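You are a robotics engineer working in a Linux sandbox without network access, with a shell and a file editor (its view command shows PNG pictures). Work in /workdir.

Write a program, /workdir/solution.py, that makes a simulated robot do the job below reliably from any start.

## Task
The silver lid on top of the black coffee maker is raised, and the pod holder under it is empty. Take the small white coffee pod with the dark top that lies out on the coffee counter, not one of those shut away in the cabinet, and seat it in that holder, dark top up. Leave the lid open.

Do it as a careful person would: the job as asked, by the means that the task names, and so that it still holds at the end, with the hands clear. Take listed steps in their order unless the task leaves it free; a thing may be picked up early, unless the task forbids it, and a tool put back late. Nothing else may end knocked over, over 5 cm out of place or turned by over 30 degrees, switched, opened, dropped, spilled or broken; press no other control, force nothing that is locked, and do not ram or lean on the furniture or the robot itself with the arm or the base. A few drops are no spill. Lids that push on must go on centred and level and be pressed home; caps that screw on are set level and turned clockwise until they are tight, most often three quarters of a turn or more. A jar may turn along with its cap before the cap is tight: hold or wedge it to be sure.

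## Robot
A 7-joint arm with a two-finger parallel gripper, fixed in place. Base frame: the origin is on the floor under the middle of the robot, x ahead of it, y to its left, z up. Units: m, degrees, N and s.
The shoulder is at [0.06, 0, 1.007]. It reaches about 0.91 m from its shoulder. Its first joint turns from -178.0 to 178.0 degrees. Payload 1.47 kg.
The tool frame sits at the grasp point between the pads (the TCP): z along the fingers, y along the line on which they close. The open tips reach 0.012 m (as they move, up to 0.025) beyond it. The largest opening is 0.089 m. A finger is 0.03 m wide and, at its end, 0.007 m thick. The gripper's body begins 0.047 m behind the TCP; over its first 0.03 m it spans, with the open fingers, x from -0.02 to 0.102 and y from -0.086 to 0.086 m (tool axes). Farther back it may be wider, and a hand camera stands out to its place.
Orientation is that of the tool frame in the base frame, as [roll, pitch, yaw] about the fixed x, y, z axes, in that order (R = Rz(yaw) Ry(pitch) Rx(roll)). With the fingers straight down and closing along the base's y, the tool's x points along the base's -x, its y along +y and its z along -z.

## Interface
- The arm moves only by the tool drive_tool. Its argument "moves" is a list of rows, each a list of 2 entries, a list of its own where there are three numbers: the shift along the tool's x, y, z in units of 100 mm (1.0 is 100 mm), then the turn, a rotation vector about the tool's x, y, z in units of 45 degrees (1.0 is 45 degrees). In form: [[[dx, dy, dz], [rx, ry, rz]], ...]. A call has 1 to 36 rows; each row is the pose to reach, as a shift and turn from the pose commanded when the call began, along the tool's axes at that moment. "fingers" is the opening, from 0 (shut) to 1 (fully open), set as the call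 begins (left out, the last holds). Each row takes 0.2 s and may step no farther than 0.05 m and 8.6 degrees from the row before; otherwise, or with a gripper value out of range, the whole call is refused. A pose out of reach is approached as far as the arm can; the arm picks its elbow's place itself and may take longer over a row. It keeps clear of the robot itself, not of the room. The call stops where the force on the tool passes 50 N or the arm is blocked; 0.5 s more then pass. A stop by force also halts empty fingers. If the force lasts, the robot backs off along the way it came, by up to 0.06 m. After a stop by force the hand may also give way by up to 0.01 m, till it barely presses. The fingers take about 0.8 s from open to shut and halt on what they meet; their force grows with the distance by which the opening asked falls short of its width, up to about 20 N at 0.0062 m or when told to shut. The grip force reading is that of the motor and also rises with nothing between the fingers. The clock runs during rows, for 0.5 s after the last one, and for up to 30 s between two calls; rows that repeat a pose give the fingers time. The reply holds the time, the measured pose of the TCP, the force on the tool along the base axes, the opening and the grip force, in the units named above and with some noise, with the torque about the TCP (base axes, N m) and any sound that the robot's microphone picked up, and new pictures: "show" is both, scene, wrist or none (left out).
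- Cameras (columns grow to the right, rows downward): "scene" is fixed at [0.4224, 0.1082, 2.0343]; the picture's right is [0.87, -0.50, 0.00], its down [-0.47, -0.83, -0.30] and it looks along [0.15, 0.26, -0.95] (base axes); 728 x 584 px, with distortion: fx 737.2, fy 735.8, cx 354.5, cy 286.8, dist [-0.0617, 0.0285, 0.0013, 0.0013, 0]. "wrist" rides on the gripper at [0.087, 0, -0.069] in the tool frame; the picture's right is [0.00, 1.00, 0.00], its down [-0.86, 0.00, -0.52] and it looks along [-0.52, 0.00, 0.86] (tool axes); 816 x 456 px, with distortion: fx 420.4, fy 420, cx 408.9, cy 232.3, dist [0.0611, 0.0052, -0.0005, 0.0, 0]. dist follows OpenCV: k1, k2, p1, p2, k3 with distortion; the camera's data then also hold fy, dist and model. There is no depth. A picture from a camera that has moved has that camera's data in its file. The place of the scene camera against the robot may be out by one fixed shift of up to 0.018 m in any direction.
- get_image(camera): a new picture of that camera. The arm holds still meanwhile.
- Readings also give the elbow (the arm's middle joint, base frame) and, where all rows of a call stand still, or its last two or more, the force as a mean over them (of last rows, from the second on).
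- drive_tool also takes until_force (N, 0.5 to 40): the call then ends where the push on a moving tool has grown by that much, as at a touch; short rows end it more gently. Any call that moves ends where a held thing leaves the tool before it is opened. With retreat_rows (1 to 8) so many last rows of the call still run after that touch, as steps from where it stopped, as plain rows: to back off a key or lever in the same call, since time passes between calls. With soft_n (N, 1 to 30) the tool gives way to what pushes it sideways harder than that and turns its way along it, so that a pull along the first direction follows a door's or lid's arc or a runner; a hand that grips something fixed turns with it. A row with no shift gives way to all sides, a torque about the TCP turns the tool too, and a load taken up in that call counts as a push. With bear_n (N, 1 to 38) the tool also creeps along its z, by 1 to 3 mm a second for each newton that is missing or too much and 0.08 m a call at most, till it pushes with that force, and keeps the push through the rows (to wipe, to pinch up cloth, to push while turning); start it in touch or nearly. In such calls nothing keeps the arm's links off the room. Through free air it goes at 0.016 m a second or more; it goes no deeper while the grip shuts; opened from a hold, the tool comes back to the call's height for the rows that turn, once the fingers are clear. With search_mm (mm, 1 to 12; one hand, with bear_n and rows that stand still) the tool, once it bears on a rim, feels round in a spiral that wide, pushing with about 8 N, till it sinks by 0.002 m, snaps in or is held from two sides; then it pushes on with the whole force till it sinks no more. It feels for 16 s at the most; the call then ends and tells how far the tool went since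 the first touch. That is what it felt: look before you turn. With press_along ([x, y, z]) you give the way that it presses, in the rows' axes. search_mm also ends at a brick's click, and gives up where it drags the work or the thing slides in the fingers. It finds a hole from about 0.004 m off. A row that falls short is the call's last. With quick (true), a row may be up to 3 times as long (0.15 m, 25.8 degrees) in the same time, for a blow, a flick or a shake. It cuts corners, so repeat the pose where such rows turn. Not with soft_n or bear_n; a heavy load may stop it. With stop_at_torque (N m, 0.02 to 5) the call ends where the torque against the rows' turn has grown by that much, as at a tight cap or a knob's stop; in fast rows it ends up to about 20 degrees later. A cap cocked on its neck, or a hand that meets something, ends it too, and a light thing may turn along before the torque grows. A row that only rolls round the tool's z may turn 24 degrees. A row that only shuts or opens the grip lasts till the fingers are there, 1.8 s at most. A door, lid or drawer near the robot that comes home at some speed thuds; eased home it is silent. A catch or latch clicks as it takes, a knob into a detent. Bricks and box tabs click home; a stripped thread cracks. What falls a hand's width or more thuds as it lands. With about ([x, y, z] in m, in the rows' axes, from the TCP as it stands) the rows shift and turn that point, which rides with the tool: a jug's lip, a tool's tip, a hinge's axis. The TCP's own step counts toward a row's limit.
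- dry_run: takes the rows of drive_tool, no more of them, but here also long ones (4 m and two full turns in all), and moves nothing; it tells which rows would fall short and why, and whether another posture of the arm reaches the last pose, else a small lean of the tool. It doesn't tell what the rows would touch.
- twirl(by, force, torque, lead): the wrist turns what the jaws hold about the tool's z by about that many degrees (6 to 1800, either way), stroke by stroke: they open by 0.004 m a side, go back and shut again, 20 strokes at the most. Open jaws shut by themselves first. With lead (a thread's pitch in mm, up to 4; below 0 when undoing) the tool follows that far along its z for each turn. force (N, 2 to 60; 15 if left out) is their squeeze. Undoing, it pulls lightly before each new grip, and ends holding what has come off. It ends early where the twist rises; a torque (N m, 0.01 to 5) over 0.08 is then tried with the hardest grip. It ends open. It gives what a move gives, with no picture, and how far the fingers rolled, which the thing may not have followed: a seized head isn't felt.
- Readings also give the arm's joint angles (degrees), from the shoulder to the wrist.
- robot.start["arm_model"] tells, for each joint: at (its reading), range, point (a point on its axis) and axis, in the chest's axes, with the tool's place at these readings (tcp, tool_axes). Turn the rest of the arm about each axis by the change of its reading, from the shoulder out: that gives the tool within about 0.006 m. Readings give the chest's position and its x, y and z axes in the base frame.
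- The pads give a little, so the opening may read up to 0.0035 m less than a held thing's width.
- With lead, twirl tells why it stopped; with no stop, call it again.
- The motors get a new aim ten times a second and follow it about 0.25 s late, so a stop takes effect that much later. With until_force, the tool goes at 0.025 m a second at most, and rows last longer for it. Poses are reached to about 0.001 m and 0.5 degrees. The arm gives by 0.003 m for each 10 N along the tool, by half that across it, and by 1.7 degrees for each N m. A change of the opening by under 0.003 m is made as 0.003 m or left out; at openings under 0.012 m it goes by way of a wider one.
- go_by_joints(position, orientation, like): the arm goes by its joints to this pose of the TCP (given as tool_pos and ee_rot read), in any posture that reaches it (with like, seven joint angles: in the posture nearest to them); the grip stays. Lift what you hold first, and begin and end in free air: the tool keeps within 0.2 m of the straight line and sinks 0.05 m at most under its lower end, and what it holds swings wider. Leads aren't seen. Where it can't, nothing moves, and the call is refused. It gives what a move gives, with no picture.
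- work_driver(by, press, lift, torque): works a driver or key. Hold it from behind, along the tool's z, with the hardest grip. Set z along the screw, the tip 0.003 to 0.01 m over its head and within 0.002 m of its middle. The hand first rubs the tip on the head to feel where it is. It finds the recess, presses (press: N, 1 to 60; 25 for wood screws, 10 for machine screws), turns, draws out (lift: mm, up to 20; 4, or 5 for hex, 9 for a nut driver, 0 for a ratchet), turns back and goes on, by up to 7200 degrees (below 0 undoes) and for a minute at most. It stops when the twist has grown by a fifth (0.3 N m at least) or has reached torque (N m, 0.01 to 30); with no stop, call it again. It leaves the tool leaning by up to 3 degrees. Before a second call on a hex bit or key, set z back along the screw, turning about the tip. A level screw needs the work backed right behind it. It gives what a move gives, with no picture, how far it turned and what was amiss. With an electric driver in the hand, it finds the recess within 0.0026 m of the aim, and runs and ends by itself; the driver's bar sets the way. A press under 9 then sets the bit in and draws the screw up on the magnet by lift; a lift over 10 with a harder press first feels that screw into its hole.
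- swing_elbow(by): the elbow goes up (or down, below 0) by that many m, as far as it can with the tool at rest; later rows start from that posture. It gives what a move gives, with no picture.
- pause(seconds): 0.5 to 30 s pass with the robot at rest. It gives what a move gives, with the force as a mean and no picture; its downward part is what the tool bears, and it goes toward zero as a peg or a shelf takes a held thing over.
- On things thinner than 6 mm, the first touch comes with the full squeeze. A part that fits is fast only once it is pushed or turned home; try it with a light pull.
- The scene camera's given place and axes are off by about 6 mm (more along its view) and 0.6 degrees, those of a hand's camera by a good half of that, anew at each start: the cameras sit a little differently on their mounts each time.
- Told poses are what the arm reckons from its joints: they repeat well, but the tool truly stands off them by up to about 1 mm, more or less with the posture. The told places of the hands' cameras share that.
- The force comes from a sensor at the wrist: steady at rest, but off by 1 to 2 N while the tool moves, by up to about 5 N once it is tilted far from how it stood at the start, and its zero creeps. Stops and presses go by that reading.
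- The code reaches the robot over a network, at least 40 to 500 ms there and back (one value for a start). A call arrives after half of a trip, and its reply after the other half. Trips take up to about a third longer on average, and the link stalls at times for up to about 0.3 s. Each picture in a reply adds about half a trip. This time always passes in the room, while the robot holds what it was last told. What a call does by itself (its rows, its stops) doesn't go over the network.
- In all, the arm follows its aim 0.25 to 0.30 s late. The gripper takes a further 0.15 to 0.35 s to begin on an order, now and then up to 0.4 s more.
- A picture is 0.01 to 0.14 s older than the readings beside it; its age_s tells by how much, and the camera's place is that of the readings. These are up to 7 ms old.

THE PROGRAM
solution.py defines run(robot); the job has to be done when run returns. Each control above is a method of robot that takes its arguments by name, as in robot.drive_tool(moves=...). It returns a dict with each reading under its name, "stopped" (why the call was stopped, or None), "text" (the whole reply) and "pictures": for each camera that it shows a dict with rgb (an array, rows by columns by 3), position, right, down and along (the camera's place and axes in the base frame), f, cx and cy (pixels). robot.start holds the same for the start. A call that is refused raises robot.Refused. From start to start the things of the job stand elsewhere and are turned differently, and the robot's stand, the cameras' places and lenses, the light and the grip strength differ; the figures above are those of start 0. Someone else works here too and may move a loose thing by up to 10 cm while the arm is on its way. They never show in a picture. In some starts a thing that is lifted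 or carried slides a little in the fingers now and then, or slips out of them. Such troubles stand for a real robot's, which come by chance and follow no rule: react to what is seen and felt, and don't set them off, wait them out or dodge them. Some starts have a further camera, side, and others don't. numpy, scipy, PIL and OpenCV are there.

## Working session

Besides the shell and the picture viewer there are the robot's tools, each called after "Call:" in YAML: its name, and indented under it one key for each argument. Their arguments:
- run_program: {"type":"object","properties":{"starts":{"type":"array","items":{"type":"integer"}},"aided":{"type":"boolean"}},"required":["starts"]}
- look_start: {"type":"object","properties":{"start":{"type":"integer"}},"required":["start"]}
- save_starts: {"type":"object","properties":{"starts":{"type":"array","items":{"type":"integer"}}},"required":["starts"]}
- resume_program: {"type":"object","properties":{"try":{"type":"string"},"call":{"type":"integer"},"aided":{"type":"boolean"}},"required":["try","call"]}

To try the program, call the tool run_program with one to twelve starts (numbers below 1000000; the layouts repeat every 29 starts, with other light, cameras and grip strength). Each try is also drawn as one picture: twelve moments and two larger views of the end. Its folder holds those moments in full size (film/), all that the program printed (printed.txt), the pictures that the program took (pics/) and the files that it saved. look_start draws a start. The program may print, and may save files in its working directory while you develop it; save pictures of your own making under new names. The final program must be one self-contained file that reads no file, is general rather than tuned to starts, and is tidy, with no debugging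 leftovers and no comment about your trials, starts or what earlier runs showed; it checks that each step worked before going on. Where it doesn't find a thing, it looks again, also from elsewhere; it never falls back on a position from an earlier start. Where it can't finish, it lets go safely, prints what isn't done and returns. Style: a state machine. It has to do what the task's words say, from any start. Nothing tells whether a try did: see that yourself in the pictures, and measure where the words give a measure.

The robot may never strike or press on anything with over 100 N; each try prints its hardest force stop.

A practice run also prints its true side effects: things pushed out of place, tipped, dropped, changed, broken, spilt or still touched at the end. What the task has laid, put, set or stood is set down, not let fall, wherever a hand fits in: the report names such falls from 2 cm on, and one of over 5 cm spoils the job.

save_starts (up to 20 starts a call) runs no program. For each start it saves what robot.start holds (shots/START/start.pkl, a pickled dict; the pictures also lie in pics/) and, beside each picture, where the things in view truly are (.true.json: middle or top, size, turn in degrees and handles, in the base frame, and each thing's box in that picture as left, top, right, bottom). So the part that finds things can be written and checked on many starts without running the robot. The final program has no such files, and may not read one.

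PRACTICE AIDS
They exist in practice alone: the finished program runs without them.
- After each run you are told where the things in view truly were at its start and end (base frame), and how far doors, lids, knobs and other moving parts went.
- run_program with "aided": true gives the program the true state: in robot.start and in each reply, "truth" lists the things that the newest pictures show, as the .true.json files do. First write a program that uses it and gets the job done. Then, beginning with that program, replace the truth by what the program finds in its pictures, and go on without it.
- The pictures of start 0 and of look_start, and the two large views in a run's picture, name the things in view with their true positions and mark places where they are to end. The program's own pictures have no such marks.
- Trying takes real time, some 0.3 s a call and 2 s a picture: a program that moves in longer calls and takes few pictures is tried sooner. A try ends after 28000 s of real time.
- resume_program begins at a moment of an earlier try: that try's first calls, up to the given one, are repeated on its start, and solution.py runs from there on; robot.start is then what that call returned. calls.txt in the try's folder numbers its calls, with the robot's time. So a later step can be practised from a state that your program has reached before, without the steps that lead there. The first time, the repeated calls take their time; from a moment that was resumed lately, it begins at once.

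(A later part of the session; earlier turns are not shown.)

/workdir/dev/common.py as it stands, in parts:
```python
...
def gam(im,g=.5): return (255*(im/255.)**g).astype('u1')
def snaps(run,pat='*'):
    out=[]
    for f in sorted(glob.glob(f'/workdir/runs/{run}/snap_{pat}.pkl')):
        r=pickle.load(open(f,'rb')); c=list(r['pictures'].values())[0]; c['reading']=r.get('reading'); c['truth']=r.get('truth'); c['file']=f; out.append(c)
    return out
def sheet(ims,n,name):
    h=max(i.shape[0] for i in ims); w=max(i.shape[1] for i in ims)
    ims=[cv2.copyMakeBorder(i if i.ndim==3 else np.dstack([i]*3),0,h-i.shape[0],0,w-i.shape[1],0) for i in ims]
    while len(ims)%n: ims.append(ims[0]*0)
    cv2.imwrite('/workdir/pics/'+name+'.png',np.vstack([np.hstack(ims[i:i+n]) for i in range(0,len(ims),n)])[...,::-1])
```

```bash
cd /workdir/dev && cat p2_fine.py p3_plan.py p4_hand.py
```

```text
def finger_outline(half_gap):
    """Points on the outline of the fully open fingers, and the way out of it, in tool axes."""
    edges = (((0.011, 0.0, 0.0113), (-0.011, 0.0, 0.0113), (0, -1, 0), 10),
             ((-0.0140, 0.0, 0.008), (-0.0140, 0.0, -0.010), (0, -1, 0), 8),
             ((0.0150, 0.0072, 0.009), (0.0150, 0.0072, -0.002), (0, 1, 0), 8),
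             ((0.0150, 0.003, 0.0108), (0.0150, 0.006, 0.0108), (0, 0, 1), 5))
    points = np.vstack([np.linspace(a, b, n) for a, b, _, n in edges]) + [0, half_gap, 0]
    outward = np.vstack([np.tile(out, (n, 1)) for _, _, out, n in edges])
    return np.vstack([points, points * [1, -1, 1]]), np.vstack([outward, outward * [1, -1, 1]])


def calibrate_wrist(shots):
    """How far the wrist camera sits off its told place, from (picture, reading) pairs with open fingers."""
    prepared = []
    for picture, reading in shots:
        view, (pos, rot) = View(picture), tool_pose(reading)
        points, outward = finger_outline(reading["finger_gap"] / 2)
        images = [np.log(view.smooth(sigma).max(-1) + 12) for sigma in (2.5, 1.2)]
        prepared.append((view, images, points @ rot.T + pos, outward @ rot.T))

    def score(shifts, round_):
        total = 0
        for view, images, points, outward in prepared:
            image, offset = (images[0], 0.001) if round_ == 0 else (images[1], 0.0005)
            moved = points - (shifts @ view.axes)[:, None]
            step = view.sample(image, moved + offset * outward) - view.sample(image, moved - offset * outward)
            total = total + np.tanh(np.maximum(step, -0.1) / 0.6).mean(-1)
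        return total / len(prepared)

    return climb(score, [0, 0, 0], [0.0105, 0.012, 0.014], [0.0015, 0.0015, 0.002], rounds=5)


def fit_holder(views, guess, span):
    """Machine frame and deck height from the black square recess and the outline of the deck round it."""
    run = np.linspace(-0.021, 0.021, 8)
    rim, outward = [], []
    for out in np.array([(1, 0, 0), (-1, 0, 0), (0, 1, 0), (0, -1, 0)]):
        rim.append(HOLDER_HALF * out + np.outer(run, np.cross(UP, out)) + DECK_Z * UP)
        outward.append(np.tile(out, (len(run), 1)))
    rim, outward = np.vstack(rim), np.vstack(outward)
    border = np.vstack([np.linspace((DECK_RIGHT, -0.06, DECK_Z), (DECK_RIGHT, 0.05, DECK_Z), 12),
                        np.linspace((-0.05, DECK_FRONT, DECK_Z), (0.06, DECK_FRONT, DECK_Z), 12)])
    across = np.repeat([(1, 0, 0), (0, -1, 0)], 12, axis=0)
    images = [[np.log(view.smooth(sigma).mean(-1) + 4) for sigma in (3.0, 1.8, 1.2)] for view in views]

    def score(poses, round_):
        offset = (0.004, 0.0025, 0.0015)[min(round_, 2)]
        total = 0
        for view, pyramid in zip(views, images):
            image = pyramid[min(round_, 2)]

            def contrast(points, way):
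                beyond = view.sample(image, placed(poses, points + offset * way), np.nan)
                within = view.sample(image, placed(poses, points - offset * way), np.nan)
                return np.tanh(np.nan_to_num(beyond - within) / 0.8)

            total = total + contrast(rim, outward).mean(-1) + 0.3 * np.abs(contrast(border, across)).mean(-1)
        return total / len(views)

    pose, _ = climb(score, [*guess.origin[:2], guess.yaw, 0], [span, span, 0.06, 0], [0.003, 0.003, 0.02, 1], 2)
    pose, quality = climb(lambda poses, k: score(poses, k + 2), pose,
                          [0.004, 0.004, 0.02, 0.004 * (len(views) > 1)], [0.001, 0.001, 0.01, 0.001], 4)
    return Frame(*pose[:3]), DECK_Z + pose[3], quality


def ring(radius, count):
    angles = np.linspace(0, 2 * np.pi, count, endpoint=False)
    return radius * np.stack([np.cos(angles), np.sin(angles), 0 * angles], -1)


def spot_top(view, frame, box, height, cell=0.001):
    """The place in a box of the frame that looks most like the pod's dark top in its white rim."""
    pad = 0.03
    u, v = (np.arange(low - pad, high + pad, cell) for low, high in (box[:2], box[2:]))
    points = frame.to_base(lattice(u, v, [height])[:, :, 0])
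    rgb = view.smooth(0.6)
    pale = view.sample(rgb.min(-1), points)
    bright = view.sample(rgb.max(-1), points, outside=255.0)
    radius = np.linalg.norm(lattice(steps(pad, cell), steps(pad, cell)), axis=-1)

    def mean(image, kernel):
        return cv2.filter2D(np.float32(image), -1, np.float32(kernel / kernel.sum()))

    rim = cv2.dilate(ramp(pale, 25, 70), np.ones((3, 3)))
    score = mean(rim, np.abs(radius - 0.023) < 0.0008) * mean(ramp(bright, 110, 70) * ramp(pale, 45, 25), radius < 0.019)
    edge = int(pad / cell)
    score, points = score[edge:-edge, edge:-edge], points[edge:-edge, edge:-edge]
    best = np.unravel_index(np.argmax(score), score.shape)
    return points[best], float(score[best])


def fit_top(view, guess):
    """Centre and axis of the pod's top from the circle where the dark top meets the rim, or None."""
    pale = np.log(view.smooth(0.8).min(-1) + 15)
    spokes = ring(1.0, 48)
    centre, lean = np.array(guess, float), np.zeros(2)

    def circle(centre, lean, radii):
        turn = Rotation.from_rotvec([*lean, 0])
        return centre + turn.apply(spokes)[:, None] * np.asarray(radii)[:, None]

    for reach in (0.007, 0.003, 0.0015):
        radii = TOP_RADIUS + steps(reach, 0.0001)
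        inner, outer = (view.sample(pale, circle(centre, lean, radii + d), np.nan) for d in (-0.0005, 0.0005))
        rise = np.nan_to_num(outer - inner)
        strong = rise.max(1) > 0.2
        first = np.argmax(rise >= np.maximum(0.6 * rise.max(1), 0.2)[:, None], axis=1)
        ahead = np.arange(len(radii)) - first[:, None]
        peak = np.argmax(np.where((ahead >= 0) & (ahead < 12), rise, -1), axis=1)
        if strong.sum() < 20:
            return None
        found = circle(centre, lean, radii)[np.arange(len(spokes)), peak][strong]
        rays = unit(found - view.origin)

        def misfit(p):
            axis = Rotation.from_rotvec([*p[3:], 0]).apply(UP)
            hits = view.origin + rays * (((p[:3] - view.origin) @ axis) / (rays @ axis))[:, None]
            return np.r_[np.linalg.norm(hits - p[:3], axis=1) - TOP_RADIUS, 0.002 * p[3:]] * 1000

        fit = optimize.least_squares(misfit, [*centre, *lean], loss="cauchy", f_scale=0.3, x_scale=[1, 1, 3, 50, 50])
        centre, lean = fit.x[:3], fit.x[3:]
    if np.sum(np.abs(fit.fun[:-2]) < 0.6) < 20:
        return None
    return centre, Rotation.from_rotvec([*lean, 0]).apply(UP)


def at_height(view, point, height):
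    """The point moved along the line of sight to a known height."""
    ray = point - view.origin
    return view.origin + ray * (height - view.origin[2]) / ray[2]

# The hand, in tool axes.
FULL_GAP, APPROACH_GAP, GRIP_GAP, RELEASE_GAP = 0.089, 0.070, 0.043, 0.057
CAMERA = np.array([0.087, 0.0, -0.069])
FINGER_CORNER = np.array([-0.0165, 0.0, 0.0225])  # the lowest corner of a slanting finger on the pod
GRIP_DEPTH = 0.014  # the pod's rim is held this far above that corner

FIXTURES = np.array([  # x range, y range, top
    (COUNTER_LEFT, COUNTER_RIGHT, COUNTER_FRONT, 0.3, COUNTER_Z),
    (COUNTER_RIGHT, 0.9, -0.47, 0.3, 0.92),  # stove
    (0.155, 0.9, -0.37, 0.3, 0.952),  # its grates
    (0.38, 0.9, -0.37, 0.3, 1.10),  # what stands on it
    (-0.39, 0.075, -0.08, 0.3, 1.265),  # coffee maker
    (-0.19, -0.11, -0.108, 0.0, 1.21),  # handles of its carafe and filter drawer
    (-1.2, COUNTER_LEFT, -0.52, 0.3, 2.0)])  # fridge


def hand_rotation(heading, tilt):
    """Tool axes with the fingers pointing along heading, tilt below level, the camera on top."""
    ahead = level(heading)
    z = ahead * np.cos(tilt) - UP * np.sin(tilt)
    x = ahead * np.sin(tilt) + UP * np.cos(tilt)
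    return np.stack([x, np.cross(z, x), z], 1)


def grip_point(tilt):
    """Where the middle of the pod's top is to sit in the tool: equally far from both edges of the pad."""
    return FINGER_CORNER + np.array([1, 0, -1]) * GRIP_DEPTH / (np.cos(tilt) + np.sin(tilt))


def hand_balls():
    """Balls (x, y, z, radius) that cover the half-open hand and the wrist, however it is turned."""
    y = APPROACH_GAP / 2
    side = np.array([(0.008, y + 0.003, 0.011, 0.009), (-0.008, y + 0.003, 0.011, 0.009),
                     (0.008, y + 0.004, -0.006, 0.010), (-0.008, y + 0.004, -0.006, 0.010),
                     (0.007, y + 0.012, -0.025, 0.012), (-0.007, y + 0.012, -0.025, 0.012),
                     (0, y + 0.022, -0.043, 0.016), (0, 0.070, -0.066, 0.015),
                     (0, 0.030, -0.075, 0.028), (0, 0.022, -0.115, 0.037)])
    middle = np.array([(-0.038, 0, -0.103, 0.027), (*CAMERA, 0.025),
                       (0, 0, -0.155, 0.045), (0, 0, -0.20, 0.047), (0, 0, -0.245, 0.047)])
    wrist = np.c_[ring(0.076, 10) + [0, 0, -0.247], np.full(10, 0.048)]
    return np.vstack([side, side * [1, -1, 1, 1], middle, wrist])


def pod_surface():
    """Points round the pod's rim and foot, from the middle of its top, with its axis along z."""
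    return np.vstack([ring(POD_RADIUS, 24), ring(POD_FOOT_RADIUS, 24) - POD_HEIGHT * UP])


class Clutter:
    """Room round the counter: the fixtures, and all that hides the laminate in a view, taken as tall."""

    CELL, TALL = 0.003, COUNTER_Z + 0.13

    def __init__(self, view, frame, pod_points):
        self.frame, self.balls = frame, hand_balls()
        self.corner = np.array([COUNTER_LEFT, COUNTER_FRONT + 0.012])
        u = np.arange(self.corner[0], COUNTER_RIGHT - 0.01, self.CELL)
        v = np.arange(self.corner[1], TRAY_FRONT - 0.01, self.CELL)
        r, g, b = np.moveaxis(view.smooth(1.0), -1, 0)
        bare = np.uint8((g - b < 0.52 * (r - b)) & (r - b > 0.76 * r) & (r > 35))
        outline = cv2.convexHull(np.int32(view.project(pod_points)))
        cv2.fillConvexPoly(bare, outline, 1)
        cv2.polylines(bare, [outline], True, 1, 9)
        taken = view.sample(np.float32(bare), frame.to_base(lattice(u, v, [COUNTER_Z])[:, :, 0])) < 0.5
        taken = ndimage.binary_opening(ndimage.binary_closing(np.pad(taken, 2), iterations=2), np.ones((3, 3)))
        self.distance = ndimage.distance_transform_edt(~np.pad(taken, 58)) * self.CELL
        self.corner -= 60 * self.CELL

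    def free_round(self, points):
        """Level distance from machine-frame points to the nearest loose thing."""
        cells = ((points[:, :2] - self.corner) / self.CELL).T
        return ndimage.map_coordinates(self.distance, cells, order=1, mode="nearest")

    def clearance(self, pos, rot):
        """The least room round the hand at a pose; the bare counter counts only where it is very near."""
        points, radii = self.frame.from_base(self.balls[:, :3] @ rot.T + pos), self.balls[:, 3]
        x, y, z = points.T[:, :, None]
        x0, x1, y0, y1, top = FIXTURES.T
        apart = np.maximum([np.maximum(x0 - x, x - x1), np.maximum(y0 - y, y - y1), z - top], 0)
        fixed = np.linalg.norm(apart, axis=0) - radii[:, None]
        fixed[:, :2] *= 2
        loose = np.hypot(self.free_round(points), np.maximum(points[:, 2] - self.TALL, 0)) - radii
        return min(fixed.min(), loose.min())


class Grasp:
    """A way to the pod: the hand comes down at a slant, so that the camera keeps the pod in view."""

    HIGH, LOW = 0.16, 0.045

    def __init__(self, top, heading, tilt):
        self.top, self.heading, self.tilt = top, heading, tilt
        self.rot = hand_rotation(heading, tilt)

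    def pose(self, height=0.0):
        slant = 0.45 * np.cos(min(1.5 * self.tilt, np.pi / 2))
        return self.top - self.rot @ grip_point(self.tilt) + height * (UP - slant * level(self.heading)), self.rot

    def clearance(self, clutter):
        return min(clutter.clearance(*self.pose(height)) for height in (0.0, 0.04, 0.08, self.HIGH))


def rank_grasps(top, tilts, clutter, shoulder):
    """Grasps with room for the hand, the best first."""
    bearing = np.arctan2(*(top - shoulder)[1::-1])
    ranked = []
    for tilt, swing in itertools.product(tilts, np.radians(np.arange(-90, 121, 7.5))):
        grasp = Grasp(top, bearing + swing, tilt)
        room = grasp.clearance(clutter)
        wrist = grasp.pose()[0] - 0.25 * grasp.rot[:, 2]
        cramped = max(0.30 - np.linalg.norm((wrist - shoulder)[:2]), 0)
        if room > 0.006:
            ranked.append((min(room, 0.03) + 0.015 * tilt - 0.004 * swing ** 2 - 0.08 * cramped, grasp))
    return [grasp for _, grasp in sorted(ranked, key=lambda entry: -entry[0])]


def turn_between(a, b):
    return Rotation.from_matrix(a.T @ b).as_rotvec()


class Hand:
    """Moves the tool through poses given in the base frame."""

    def __init__(self, robot):
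        self.robot = robot
        self.reading = robot.start
        self.pos, self.rot = tool_pose(robot.start)

    @property
    def gap(self):
        return self.reading["finger_gap"]

    def note(self, reading, aimed_rot):
        """Take a reply in; the aimed orientation is steadier than the read one while both agree."""
        self.reading = reading
        self.pos, rot = tool_pose(reading)
        error = turn_between(aimed_rot, rot)
        agrees = np.linalg.norm(error) < np.radians(1.0)
        self.rot = aimed_rot @ Rotation.from_rotvec(0.2 * error).as_matrix() if agrees else rot

    def rows(self, poses):
        return [[(self.rot.T @ (pos - self.pos) / 0.1).tolist(),
                 (turn_between(self.rot, rot) / np.radians(45)).tolist()] for pos, rot in poses]

    def line(self, waypoints, step):
        poses, (pos, rot) = [], (self.pos, self.rot)
        for next_pos, next_rot in waypoints:
            turn = turn_between(rot, next_rot)
            count = max(np.linalg.norm(next_pos - pos) / step, np.linalg.norm(turn) / np.radians(6), 1)
            for share in np.linspace(0, 1, int(np.ceil(count)) + 1)[1:]:
                poses.append((pos + share * (next_pos - pos), rot @ Rotation.from_rotvec(share * turn).as_matrix()))
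            pos, rot = next_pos, next_rot
        return poses

    def move(self, *waypoints, step=0.03, **options):
        """Go through the waypoints in straight lines; tells whether nothing stopped the tool."""
        poses = self.line(waypoints, step)
        for first in range(0, len(poses), 36):
            part = poses[first:first + 36]
            self.note(self.robot.drive_tool(moves=self.rows(part), **options), part[-1][1])
            if self.reading["stopped"] or np.linalg.norm(self.pos - part[-1][0]) > 0.008:
                return False
        return True

    def reaches(self, *waypoints):
        return "would fall short" not in self.robot.dry_run(moves=self.rows(waypoints))["text"]

    def set_gap(self, gap):
        still = [[[0, 0, 0], [0, 0, 0]]] * 4
        self.note(self.robot.drive_tool(moves=still, fingers=min(gap / FULL_GAP, 1.0)), self.rot)

    def picture(self, camera="wrist"):
        return self.robot.get_image(camera=camera)["pictures"][camera]
```

```bash
cd /workdir/dev && cat common.py exp3.py; ls ../runs; ls ../runs/006 | head
```

```text
import pickle,json,glob,numpy as np,cv2
def load(s):
    d=pickle.load(open(f'/workdir/shots/{s}/start.pkl','rb'))
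    T={}
    for f in glob.glob(f'/workdir/shots/{s}/pics/*.true.json'):
        for t in json.load(open(f))['things']: T[t['name']]=t
    return d,T
def holder(s):
    for k in (s,s%29,s%29+29,s%29+58):
        try:
            d,T=load(k)
        except Exception: continue
        if 'pod holder' in T: return np.array(T['pod holder']['top']),np.radians(T['pod holder']['yaw'])
    return None,None
def Rz(a): return np.array([[np.cos(a),-np.sin(a),0],[np.sin(a),np.cos(a),0],[0,0,1]])
def project(c,P):
    P=np.asarray(P,float); d=P-np.asarray(c['position'])
    z=d@np.asarray(c['along']); x=d@np.asarray(c['right'])/z; y=d@np.asarray(c['down'])/z
    k1,k2,p1,p2,k3=c['dist'] if 'dist' in c and c['dist'] is not None else (0,0,0,0,0)
    r=x*x+y*y; g=1+r*(k1+r*(k2+r*k3))
    xd=x*g+2*p1*x*y+p2*(r+2*x*x); yd=y*g+p1*(r+2*y*y)+2*p2*x*y
    return np.stack([c['f']*xd+c['cx'],c.get('fy',c['f'])*yd+c['cy']],-1),z
def ortho(c,h,yaw,z,ur,vr,res):
    u,v=np.meshgrid(np.arange(*ur,res),np.arange(vr[1],vr[0],-res))
    P=np.stack([u,v,0*u],-1)@Rz(yaw).T+np.array([h[0],h[1],z])
    px,_=project(c,P)
    return cv2.remap(c['rgb'],px[...,0].astype('f4'),px[...,1].astype('f4'),cv2.INTER_CUBIC)
def grid(im,ur,vr,res,step=.05):
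    im=im.copy()
    for u in np.arange(np.ceil(ur[0]/step)*step,ur[1],step):
        x=int(round((u-ur[0])/res)); cv2.line(im,(x,0),(x,8),(0,255,0),1); cv2.putText(im,'%d'%round(u*1000),(x-12,20),0,.35,(0,255,0),1)
        for v in np.arange(np.ceil(vr[0]/step)*step,vr[1],step):
            y=int(round((vr[1]-v)/res)); cv2.circle(im,(x,y),1,(0,255,0),-1)
    for v in np.arange(np.ceil(vr[0]/step)*step,vr[1],step):
        y=int(round((vr[1]-v)/res)); cv2.putText(im,'%d'%round(v*1000),(2,y+4),0,.35,(0,255,0),1)
    return im
def gam(im,g=.5): return (255*(im/255.)**g).astype('u1')
def snaps(run,pat='*'):
    out=[]
    for f in sorted(glob.glob(f'/workdir/runs/{run}/snap_{pat}.pkl')):
        r=pickle.load(open(f,'rb')); c=list(r['pictures'].values())[0]; c['reading']=r.get('reading'); c['truth']=r.get('truth'); c['file']=f; out.append(c)
    return out
def sheet(ims,n,name):
    h=max(i.shape[0] for i in ims); w=max(i.shape[1] for i in ims)
    ims=[cv2.copyMakeBorder(i if i.ndim==3 else np.dstack([i]*3),0,h-i.shape[0],0,w-i.shape[1],0) for i in ims]
    while len(ims)%n: ims.append(ims[0]*0)
    cv2.imwrite('/workdir/pics/'+name+'.png',np.vstack([np.hstack(ims[i:i+n]) for i in range(0,len(ims),n)])[...,::-1])
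import pickle,time
FULL_GAP=.089
def L(*a): print(*a,file=open('log.txt','a'))
def run(robot):
    h=Hand(robot); n=[0]
    def log(tag):
        l=h.reading; L(tag,l['time_s'],l['tool_pos'],'q',l['joint angles'],'elb',l['elbow'],l['stopped'])
    def snap(tag):
        r=robot.get_image(camera='wrist'); r['reading']={k:v for k,v in h.reading.items() if k!='pictures'}
        pickle.dump(r,open('snap_%02d_wrist_%s.pkl'%(n[0],tag),'wb')); n[0]+=1; log(tag); return r['pictures']['wrist']
    F=find_counter([View(p) for k,p in robot.start['pictures'].items() if k!='wrist'])
    S=np.array([.06,0,1.007]); rad=np.radians
    home=F.to_base([-.04,-.33,1.30]); bear=np.arctan2(home[1],home[0]-.06)
    h0=np.pi if robot.start['joint angles'][6]<0 else -np.pi; p0=h.pos
    h.move(*[(p0+(home-p0)*k/6,hand_rotation(h0+(bear-h0)*k/6,np.pi/2)) for k in range(1,7)],(home,hand_rotation(bear,rad(50))))
    F=find_counter([View(snap('home'))]) or F
    R=hand_rotation(F.inward,rad(22))
    for p in ([0,-.19,1.33],[0,-.12,1.32],[0,-.07,1.29]):
        h.move((F.to_base(p),R)); snap('hole')
    for t in (40,30,22,16):
        t0=time.time(); r=robot.dry_run(moves=h.rows([(F.to_base([0,-.01,1.29]),hand_rotation(F.inward,rad(t)))])); L(t,round(time.time()-t0,2),r)
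    h.move((F.to_base([0,-.22,1.3]),R),(F.to_base([.11,-.40,1.14]),hand_rotation(F.inward+rad(45),rad(33)))); snap('A')
    for hd in (0,30,60,90):
        for t in (20,35):
            g=F.to_base([-.08,-.33,.955]); Rg=hand_rotation(F.inward+rad(hd),rad(t))
            t0=time.time(); r=robot.dry_run(moves=h.rows([(g+.1*UP,Rg),(g,Rg)])); L(hd,t,round(time.time()-t0,2),r['text'])
003_start0
003_start1
003_start2
004_start0
004_start1
005_start1
006_start1
006_start17
006_start23
006_start6ls: cannot access '../runs/006': No such file or directory
```

View /workdir/start0/pics/000_scene.png

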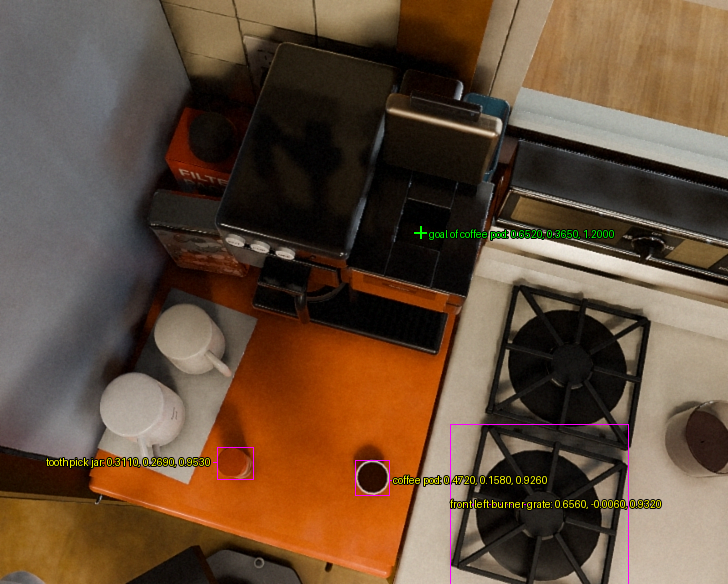

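```bash
cd /workdir && ls runs/005_start1 runs/006_start1 runs/004_start0; cat runs/005_start1/calls.txt | cut -c1-250 | head -50; cat dev/t_clutter.py; ls pics | head -80
```

```text
runs/004_start0:
calls.txt
film
film.png
log.txt
pics
printed.txt
snap_00_wrist_over.pkl
snap_01_wrist_hole.pkl
snap_02_wrist_hole.pkl
snap_03_wrist_hole.pkl
snap_04_wrist_hole.pkl
snap_05_scene_.pkl
solution.py

runs/005_start1:
calls.txt
film
film.png
log.txt
pics
printed.txt
snap_00_scene_low.pkl
snap_01_side_low.pkl
snap_02_wrist_above.pkl
snap_03_wrist_near.pkl
snap_04_wrist_at.pkl
snap_05_wrist_grip.pkl
snap_06_wrist_lift.pkl
snap_07_wrist_front.pkl
snap_08_wrist_over.pkl
snap_09_scene_over.pkl
snap_10_wrist_in.pkl
snap_11_scene_in.pkl
snap_12_wrist_open.pkl
snap_13_wrist_done.pkl
solution.py

runs/006_start1:
calls.txt
film
film.png
log.txt
pics
printed.txt
snap_00_wrist_home.pkl
snap_01_wrist_hole.pkl
snap_02_wrist_hole.pkl
snap_03_wrist_hole.pkl
snap_04_wrist_A.pkl
solution.py
1 6.7 s drive_tool
2 8.7 s drive_tool
3 12.3 s drive_tool
4 13.5 s drive_tool
5 16.1 s drive_tool
6 17.1 s drive_tool
7 18.5 s drive_tool
8 19.8 s drive_tool
9 22.2 s drive_tool
10 23.2 s drive_tool
11 24.2 s drive_tool
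12 25.6 s drive_tool
13 28.2 s drive_tool
14 29.2 s drive_tool
15 29.3 s get_image
16 29.4 s get_image
17 31.1 s drive_tool
18 33.1 s drive_tool
19 34.9 s drive_tool
20 35.8 s drive_tool
21 38.5 s drive_tool
22 40.4 s drive_tool
23 43.0 s drive_tool
24 43.1 s get_image
25 44.4 s drive_tool
26 44.5 s get_image
27 45.9 s drive_tool
28 46.8 s drive_tool
29 46.8 s get_image
30 48.3 s drive_tool
31 49.7 s drive_tool
32 51.2 s drive_tool
33 51.2 s get_image
34 52.5 s drive_tool
35 52.6 s get_image
36 54.7 s drive_tool
37 56.7 s drive_tool
38 56.7 s get_image
39 58.8 s drive_tool
40 59.6 s drive_tool
41 59.7 s get_image
42 59.9 s get_image
43 63.5 s drive_tool
44 63.6 s get_image
45 63.7 s get_image
46 65.2 s drive_tool
47 65.3 s get_image
48 66.4 s drive_tool
49 67.8 s drive_tool
50 67.8 s get_image
from common import *
import time
for f in ('p0_geom','p1_counter','p2_fine','p3_plan'): exec(open(f+'.py').read())
ims=[]
for s,tm in ((1,19),(6,36),(17,36),(23,25)):
    d,T=load(s); h,y=holder(s); F=Frame(h[0],h[1],y); a=snaps(f'006_start{s}','*wrist*')
    shift,q=calibrate_wrist([(d['pictures']['wrist'],d)]+[(c,c['reading']) for c in (a[0],a[4])])
    v=View(a[4],shift); p,sc=spot_top(v,F,(-.39,.16,-.42,-.07),RIM_Z); top=at_height(v,fit_top(v,p)[0],RIM_Z)
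    C=Clutter(v,F,top+pod_surface()); t=time.time()
    G=rank_grasps(top,np.radians(np.arange(tm,15,-3)),C,np.array([.06,0,1.007]))
    print(s,len(G),time.time()-t,[(round(np.degrees(g.heading-F.inward)),round(np.degrees(g.tilt)),round(g.clearance(C),3)) for g in G[:4]])
    ur,vr=(-.42,.3),(-.62,0); im=ortho(a[4],h,y,.91,ur,vr,.0015)
    uu,vv=np.meshgrid(np.arange(*ur,.0015),np.arange(vr[1],vr[0],-.0015))
    m=C.free_round(np.c_[uu.ravel(),vv.ravel()]).reshape(uu.shape)<.001; im[m,2]=255
    pos,rot=G[0].pose()
    for b in C.balls:
        q=F.from_base(pos+rot@b[:3]); cv2.circle(im,(int((q[0]-ur[0])/.0015),int((vr[1]-q[1])/.0015)),int(b[3]/.0015),(0,255,0),1)
    ims.append(im)
sheet(ims,4,'t')
grip.png
m0.png
m1.png
m2.png
m3.png
m4.png
ortho.png
side.png
t.png
```

```bash
cd /workdir && cat runs/005_start1/log.txt | cut -c1-220; sed -n '/^def run/,$p' runs/005_start1/solution.py; cd dev; python3 -c "
from common import *
a=snaps('005_start1','*wrist*')
sheet([cv2.resize(gam(c['rgb'],.7),None,fx=.65,fy=.65,interpolation=cv2.INTER_AREA) for c in a],3,'t')
print([c['file'][-14:] for c in a]); print(a[0]['truth'])"
```

```text
roll t 6.7 [0.1566, 0.4086, 1.3007] [179.8, -0.2, 76.5] F [-0.1, 0.0, -0.2] T [0.01, -0.02, 0.0] gap 0.0887 0.0 q [55.4, 13.4, 32.4, 41.8, -9.1, 126.4, 5.1] elb [0.1, 0.1071, 1.282] stop None
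tilt t 8.7 [0.1564, 0.4087, 1.2987] [-179.5, -44.9, 76.6] F [0.5, -0.5, -0.8] T [0.08, 0.03, 0.04] gap 0.0887 0.1 q [46.8, -38.1, 16.7, 113.3, 22.5, 60.1, -16.2] elb [-0.0479, -0.0931, 1.269] stop None
pre t 12.3 [0.2733, 0.6591, 1.02] [-180.0, -44.8, 90.0] F [0.1, 0.1, -0.9] T [0.05, 0.01, 0.0] gap 0.048 0.1 q [50.4, 19.5, 23.0, 103.5, 24.2, 17.4, -41.3] elb [0.1359, 0.1239, 1.2669] stop None
pre t 13.5 [0.2736, 0.6591, 0.9517] [179.8, -45.1, 90.1] F [0.2, 0.6, 0.0] T [-0.05, 0.03, 0.01] gap 0.048 0.0 q [47.5, 25.9, 27.7, 107.3, 27.5, 7.6, -47.8] elb [0.157, 0.1421, 1.25] stop None
touch counter 45 t 16.1 [0.274, 0.6588, 0.9375] [179.9, -45.1, 90.1] F [0.4, -0.3, 0.2] T [0.01, 0.06, 0.04] gap 0.0485 0.5 q [46.5, 27.6, 29.0, 107.8, 27.8, 5.7, -49.1] elb [0.1631, 0.146, 1.245] stop stopped in row 10:
up t 17.1 [0.2735, 0.6587, 0.9676] [179.8, -45.1, 90.1] F [0.5, 0.1, -0.7] T [0.04, 0.04, 0.03] gap 0.048 0.1 q [47.9, 24.2, 26.9, 106.8, 26.5, 9.6, -46.1] elb [0.152, 0.137, 1.2549] stop None
pre t 18.5 [0.2728, 0.6592, 1.0202] [-179.8, -59.6, 89.8] F [0.3, 0.3, -0.7] T [0.02, 0.02, 0.02] gap 0.048 0.0 q [21.8, 30.0, 60.6, 110.8, 40.3, -6.0, -67.8] elb [0.2001, 0.1052, 1.2479] stop None
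pre t 19.8 [0.2721, 0.6598, 0.9499] [179.8, -60.1, 90.3] F [0.6, 0.4, -0.7] T [0.04, 0.05, 0.07] gap 0.048 0.2 q [20.0, 44.4, 65.1, 113.3, 33.5, -17.4, -72.7] elb [0.2511, 0.1197, 1.201] stop None
touch counter 30 t 22.2 [0.2731, 0.6588, 0.9356] [179.9, -60.1, 90.1] F [0.3, 0.1, 0.0] T [0.06, 0.03, 0.01] gap 0.048 0.1 q [19.8, 47.1, 65.3, 113.7, 31.7, -19.1, -73.0] elb [0.2601, 0.122, 1.19] stop stopped in row 9: 
up t 23.2 [0.2732, 0.659, 0.9658] [179.7, -60.0, 90.3] F [0.5, 0.1, -0.9] T [0.07, 0.03, 0.04] gap 0.048 0.1 q [19.8, 41.1, 64.5, 113.3, 34.2, -15.1, -70.8] elb [0.2411, 0.1159, 1.2128] stop None
pre t 24.2 [0.274, 0.6593, 1.0192] [-178.6, -70.0, 88.7] F [0.3, 0.6, -1.1] T [0.09, 0.02, 0.04] gap 0.048 0.0 q [10.6, 49.6, 77.7, 115.8, 25.6, -22.5, -71.2] elb [0.277, 0.093, 1.1881] stop None
pre t 25.6 [0.2723, 0.6591, 0.9498] [179.8, -70.1, 90.2] F [0.2, 0.5, -1.2] T [0.1, 0.01, 0.02] gap 0.048 0.1 q [12.7, 62.0, 75.5, 117.2, 18.2, -29.7, -75.7] elb [0.3069, 0.1079, 1.133] stop None
touch counter 20 t 28.2 [0.2728, 0.659, 0.9346] [179.9, -69.9, 90.1] F [0.3, 0.5, -0.4] T [0.02, 0.02, 0.02] gap 0.048 0.0 q [13.1, 64.2, 74.5, 117.2, 16.2, -30.7, -75.8] elb [0.3118, 0.1099, 1.1221] stop stopped in row 
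up t 29.2 [0.2733, 0.6585, 0.9649] [180.0, -70.0, 90.0] F [0.5, 0.5, -1.2] T [0.1, 0.03, 0.04] gap 0.048 0.2 q [12.2, 59.0, 75.7, 117.3, 19.2, -28.3, -73.9] elb [0.301, 0.104, 1.1469] stop None
up t 31.1 [0.2531, 0.6185, 1.0992] [180.0, -65.3, 89.7] F [-0.1, 0.4, -0.7] T [0.04, -0.01, -0.02] gap 0.048 0.1 q [-4.0, 25.3, 87.0, 120.1, 35.2, -7.7, -60.8] elb [0.1911, 0.043, 1.271] stop None
up t 33.1 [0.2525, 0.6194, 1.3012] [179.3, -65.0, 90.9] F [0.4, -0.1, -0.8] T [0.09, 0.02, 0.03] gap 0.048 0.0 q [-27.3, 1.8, 98.2, 93.9, 37.0, 28.1, -44.0] elb [0.086, 0.0449, 1.2999] stop None
deck t 34.9 [0.2721, 0.7595, 1.2991] [-179.4, -64.7, 89.6] F [0.7, 0.3, -0.4] T [0.02, 0.05, 0.07] gap 0.048 0.0 q [-86.0, -44.5, 119.9, 42.7, 78.4, 53.5, -41.6] elb [0.0901, 0.227, 1.198] stop None
deck t 35.8 [0.2737, 0.7591, 1.275] [-179.5, -64.9, 89.6] F [0.1, 0.1, -1.0] T [0.11, 0.01, 0.0] gap 0.048 0.1 q [-81.0, -42.4, 119.9, 51.7, 79.5, 49.8, -47.3] elb [0.0711, 0.221, 1.2059] stop None
touch deck 25 t 38.5 [0.2736, 0.7588, 1.2589] [-179.9, -65.4, 89.9] F [0.2, 0.4, -0.3] T [0.08, 0.04, 0.02] gap 0.0485 0.2 q [-78.2, -41.4, 120.0, 56.8, 80.8, 47.1, -51.0] elb [0.0612, 0.2181, 1.2091] stop stopped in row
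up t 40.4 [0.2517, 0.6199, 1.3001] [179.6, -64.8, 90.3] F [0.4, 0.4, -0.9] T [0.05, 0.03, 0.04] gap 0.0885 0.0 q [-25.0, -9.5, 87.3, 92.0, 55.7, 35.8, -53.0] elb [0.0399, 0.067, 1.296] stop None
above t 43.0 [0.181, 0.5233, 1.0746] [179.5, -65.0, 105.2] F [0.2, 0.7, -0.5] T [0.01, 0.03, 0.04] gap 0.0885 0.1 q [12.4, -23.5, 49.6, 134.5, 99.6, 48.7, -105.6] elb [-0.032, 0.0211, 1.2891] stop None
{'name': 'coffee pod', 'centre': [0.17, 0.562, 0.926], 'size': [0.048, 0.048, 0.033], 'yaw': -39.0, 'tilt': 0, 'foot_top_z': [0.91, 0.943]}
above t 44.4 [0.1718, 0.5523, 0.9941] [-179.8, -64.8, 104.8] F [0.1, 0.3, -1.0] T [0.08, 0.03, 0.01] gap 0.0885 0.1 q [9.3, -3.9, 62.2, 132.1, 109.4, 33.9, -125.3] elb [0.0571, 0.047, 1.301] stop None
at t 45.9 [0.1723, 0.5519, 0.9543] [179.6, -65.3, 105.5] F [0.5, 0.3, -1.0] T [0.08, 0.06, 0.07] gap 0.0885 0.0 q [10.7, 6.3, 62.4, 131.9, 116.1, 29.2, -139.6] elb [0.107, 0.0561, 1.296] stop None
at t 46.8 [0.1729, 0.553, 0.9545] [-179.7, -64.8, 104.8] F [0.2, 0.6, -1.1] T [0.08, 0.04, 0.04] gap 0.0885 0.0 q [10.9, 6.7, 62.5, 131.5, 115.1, 28.5, -138.5] elb [0.108, 0.0569, 1.295] stop None
close 0.052 t 48.3 [0.1728, 0.5518, 0.9543] [-179.7, -64.8, 104.8] F [0.5, 0.9, -1.0] T [0.05, 0.06, 0.09] gap 0.0525 0.1 q [10.7, 6.3, 62.5, 131.7, 115.2, 28.8, -138.4] elb [0.1059, 0.0559, 1.296] stop None
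close 0.048 t 49.7 [0.1729, 0.5518, 0.9542] [179.6, -65.2, 105.4] F [0.1, 0.6, -0.9] T [0.06, 0.03, 0.02] gap 0.0485 0.1 q [10.7, 6.3, 62.4, 131.9, 116.0, 29.2, -139.5] elb [0.1072, 0.056, 1.296] stop None
close 0.044 t 51.2 [0.1722, 0.5532, 0.9545] [-179.8, -64.8, 104.9] F [0.3, 0.5, -0.6] T [0.13, 0.05, 0.04] gap 0.0475 17.0 q [11.0, 6.6, 62.5, 131.5, 115.3, 28.5, -138.7] elb [0.1079, 0.057, 1.2948] stop None
lift t 52.5 [0.1723, 0.5515, 0.984] [179.7, -65.2, 105.2] F [0.5, 0.3, -1.2] T [0.1, 0.06, 0.05] gap 0.0475 17.3 q [9.4, -1.7, 62.4, 132.4, 111.6, 33.0, -129.2] elb [0.0681, 0.049, 1.301] stop None
lift t 54.7 [0.2541, 0.619, 1.1504] [-179.8, -65.3, 89.6] F [0.0, 0.0, -0.5] T [0.02, -0.01, -0.01] gap 0.0475 16.9 q [12.2, 3.4, 62.7, 110.4, 71.6, 12.8, -80.1] elb [0.0899, 0.054, 1.2979] stop None
lift t 56.7 [0.2531, 0.6503, 1.3192] [180.0, -65.0, 90.0] F [0.1, 0.4, -1.1] T [0.07, 0.01, 0.0] gap 0.0475 17.4 q [22.5, 9.6, 53.4, 84.6, 20.7, 28.3, -31.7] elb [0.118, 0.07, 1.2911] stop None
over t 58.8 [0.2525, 0.7832, 1.3016] [-179.6, -64.6, 89.7] F [0.1, 0.5, -2.1] T [0.15, 0.01, 0.02] gap 0.0475 17.6 q [64.3, 49.0, 33.8, 25.8, -12.1, 45.2, -14.7] elb [0.142, 0.2379, 1.166] stop None
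over t 59.6 [0.2519, 0.784, 1.3013] [-179.7, -64.7, 89.7] F [0.3, 0.1, -1.3] T [0.1, 0.02, 0.02] gap 0.0475 17.7 q [64.9, 49.6, 33.4, 24.6, -12.2, 45.5, -14.7] elb [0.1409, 0.2401, 1.1632] stop None
insert t 63.5 [0.2534, 0.7947, 1.2799] [-179.7, -64.7, 89.6] F [0.5, 0.5, -0.9] T [0.06, 0.03, 0.05] gap 0.0475 16.9 q [64.3, 49.2, 30.9, 29.2, -9.0, 41.3, -15.6] elb [0.145, 0.238, 1.164] stop stopped in row 15: the for
open t 65.2 [0.2533, 0.7941, 1.2798] [179.9, -65.1, 90.0] F [0.5, 0.1, -1.2] T [0.11, 0.03, 0.04] gap 0.0575 0.0 q [62.7, 47.1, 31.5, 33.9, -8.7, 38.6, -15.5] elb [0.1481, 0.2311, 1.174] stop None
up t 66.4 [0.2525, 0.7934, 1.2874] [180.0, -65.1, 90.0] F [0.2, 0.1, -1.2] T [0.11, 0.02, 0.02] gap 0.0575 0.3 q [66.6, 51.8, 30.0, 22.7, -9.2, 44.3, -16.0] elb [0.1379, 0.2481, 1.1529] stop None
back t 67.8 [0.2533, 0.7386, 1.3204] [179.8, -65.1, 90.1] F [0.3, 0.2, -1.1] T [0.11, 0.03, 0.02] gap 0.0885 0.0 q [55.5, 29.2, 27.9, 56.0, 5.2, 34.2, -20.4] elb [0.1439, 0.1652, 1.2401] stop None
def run(robot):
    h=H(robot)
    hol=truth(robot.start,'pod holder'); pod=truth(robot.start,'coffee pod')
    hp=np.array(hol['top']); yaw=np.radians(hol['yaw']); M=Rz(yaw); pp=np.array(pod['centre'])
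    W=lambda u,v,z: M@np.array([u,v,0])+np.array([hp[0],hp[1],z])
    bear=np.arctan2(hp[1],hp[0]-.06); fwd=yaw+np.pi/2
    q7=robot.start['joint angles'][6]
    h0=np.pi if q7<0 else -np.pi
    p0=h.p; p1=np.array([.06+.42*np.cos(bear),.42*np.sin(bear),1.3])
    n=30
    h.follow([(p0+(p1-p0)*k/n,tool(h0+(bear-h0)*k/n,np.pi/2)) for k in range(1,n+1)],'roll')
    h.move(p1,tool(bear,np.radians(45)),tag='tilt')
    up=np.array([0,0,1.])
    for t in (45,30,20):
        R=tool(fwd,np.radians(t))
        h.move(W(.02,-.16,1.02),R,tag='pre',fingers=.048/.089)
        h.move(W(.02,-.16,.95),R,tag='pre')
        h.move(W(.02,-.16,.92),R,step=.002,until_force=3,tag='touch counter %d'%t)
        h.move(h.p+.03*up,R,tag='up')
    h.snap('scene',tag='low')
    if 'side' in robot.start['pictures']: h.snap('side',tag='low')
    h.move(W(.0,-.2,1.1),tool(fwd,np.radians(25)),tag='up')
    h.move(W(.0,-.2,1.3),tool(fwd,np.radians(25)),tag='up')
    R=tool(fwd,np.radians(25))
    h.move(W(.02,-.06,1.3),R,tag='deck')
    h.move(W(.02,-.06,1.275),R,tag='deck')
    h.move(W(.02,-.06,1.24),R,step=.002,until_force=3,tag='touch deck 25')
    h.move(W(.0,-.2,1.3),R,tag='up',fingers=1)
    t=np.radians(25); head=fwd+np.radians(15); R=tool(head,t); d=np.array([np.cos(head),np.sin(head),0])
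    c=np.array([-.015+.009,0,.0229-.009])
    rim=np.array([pp[0],pp[1],.943]); g=rim-R@c
    h.move(g+.12*up-.03*d,R,tag='above'); h.snap(tag='above')
    L(truth(h.last,'coffee pod'))
    h.move(g+.04*up,R,tag='above'); h.snap(tag='near')
    h.move(g,R,step=.01,tag='at'); h.move(g,R,tag='at'); h.snap(tag='at')
    for w in (.052,.048,.044):
        h.follow([(g,R)]*4,fingers=w/.089,tag='close %g'%w)
    h.snap(tag='grip')
    h.move(g+.03*up,R,step=.01,tag='lift'); h.snap(tag='lift')
    R=tool(fwd,t); g2=W(0,0,0)-R@c
    h.move(W(0,-.2,1.15),R,tag='lift')
    h.move(W(0,-.17,1.32),R,tag='lift'); h.snap(tag='front')
    h.move(g2+1.29*up,R,tag='over'); h.move(g2+1.28*up,R,tag='over'); h.snap(tag='over'); h.snap('scene',tag='over')
    h.move(g2+1.24*up,R,step=.002,until_force=3,tag='insert'); h.snap(tag='in'); h.snap('scene',tag='in')
    h.follow([(h.p,R)]*4,fingers=.058/.089,tag='open'); h.snap(tag='open')
    h.move(h.p+.05*up,R,step=.01,tag='up')
    h.move(W(0,-.08,1.32),R,tag='back',fingers=1); h.snap(tag='done')
['rist_above.pkl', 'wrist_near.pkl', '4_wrist_at.pkl', 'wrist_grip.pkl', 'wrist_lift.pkl', 'rist_front.pkl', 'wrist_over.pkl', '0_wrist_in.pkl', 'wrist_open.pkl', 'wrist_done.pkl']
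[{'name': 'coffee pod', 'centre': [0.17, 0.562, 0.926], 'size': [0.048, 0.048, 0.033], 'yaw': -39.0, 'tilt': 0, 'foot_top_z': [0.91, 0.943]}, {'name': 'pod holder', 'top': [0.253, 0.819, 1.2], 'size': [0.052, 0.052], 'yaw': 0.0}, {'name': 'toothpick jar', 'centre': [0.08, 0.51, 0.953], 'size': [0.04, 0.04, 0.086], 'yaw': 0.0, 'tilt': 0, 'foot_top_z': [0.91, 0.996]}, {'name': 'tall mug', 'centre': [-0.059, 0.529, 0.974], 'size': [0.129, 0.09, 0.125], 'yaw': -62.0, 'tilt': 180, 'foot_top_z': [0.912, 1.037], 'handles': [[-0.032, 0.478, 0.966]]}, {'name': 'mug', 'centre': [-0.025, 0.657, 0.961], 'size': [0.125, 0.086, 0.098], 'yaw': -25.0, 'tilt': 180, 'foot_top_z': [0.912, 1.01], 'handles': [[0.025, 0.634, 0.954]]}, {'name': 'coffee stop key', 'centre': [0.11, 0.742, 1.239], 'handles': [[0.11, 0.738, 1.239]], 'moves': 'slides', 'axis': [0.0, 1.0, 0.0], 'now': -0.0, 'shut_open': [0.0, 0.003]}, {'name': 'cup key', 'centre': [0.08, 0.742, 1.239], 'handles': [[0.08, 0.738, 1.239]], 'moves': 'slides', 'axis': [0.0, 1.0, 0.0], 'now': -0.0, 'shut_open': [0.0, 0.003]}, {'name': 'drying mat', 'centre': [-0.05, 0.605, 0.911], 'size': [0.15, 0.27, 0.002], 'yaw': -5.0, 'tilt': 0, 'foot_top_z': [0.91, 0.912]}, {'name': 'pot key', 'centre': [0.05, 0.742, 1.239], 'handles': [[0.05, 0.738, 1.239]], 'moves': 'slides', 'axis': [0.0, 1.0, 0.0], 'now': -0.0, 'shut_open': [0.0, 0.003]}, {'name': 'filter drawer', 'centre': [0.102, 0.798, 1.177], 'handles': [[0.102, 0.727, 1.158]], 'moves': 'slides', 'axis': [0.0, -1.0, 0.0], 'now': 0.0, 'shut_open': [0.0, 0.125]}, {'name': 'coffee carafe', 'centre': [0.104, 0.807, 1.011], 'size': [0.168, 0.119, 0.151], 'yaw': 100.0, 'tilt': 0, 'foot_top_z': [0.936, 1.087]}, {'name': 'oven light switch', 'centre': [0.373, 0.393, 0.828], 'handles': [[0.373, 0.39,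 0.828]], 'moves': 'slides', 'axis': [0.0, 0.0, 1.0], 'now': -0.0, 'shut_open': [0.0, 0.014]}, {'name': 'front left burner grate', 'centre': [0.518, 0.56, 0.932], 'size': [0.216, 0.208, 0.035], 'yaw': 0.0, 'tilt': 0, 'foot_top_z': [0.915, 0.95]}, {'name': 'front left burner knob', 'centre': [0.445, 0.392, 0.838], 'handles': [[0.445, 0.382, 0.838]], 'moves': 'turns', 'axis': [0.0, 1.0, 0.0], 'pivot': [0.445, 0.4, 0.838], 'now': 0.0, 'shut_open': [0.0, 200.0]}, {'name': 'coffee bag', 'centre': [-0.062, 0.815, 1.0], 'size': [0.125, 0.06, 0.18], 'yaw': 6.0, 'tilt': 0, 'foot_top_z': [0.91, 1.09]}, {'name': 'coffee maker', 'centre': [0.174, 0.875, 1.086], 'size': [0.304, 0.26, 0.352], 'yaw': 0.0, 'tilt': 0, 'foot_top_z': [0.91, 1.262]}]
```

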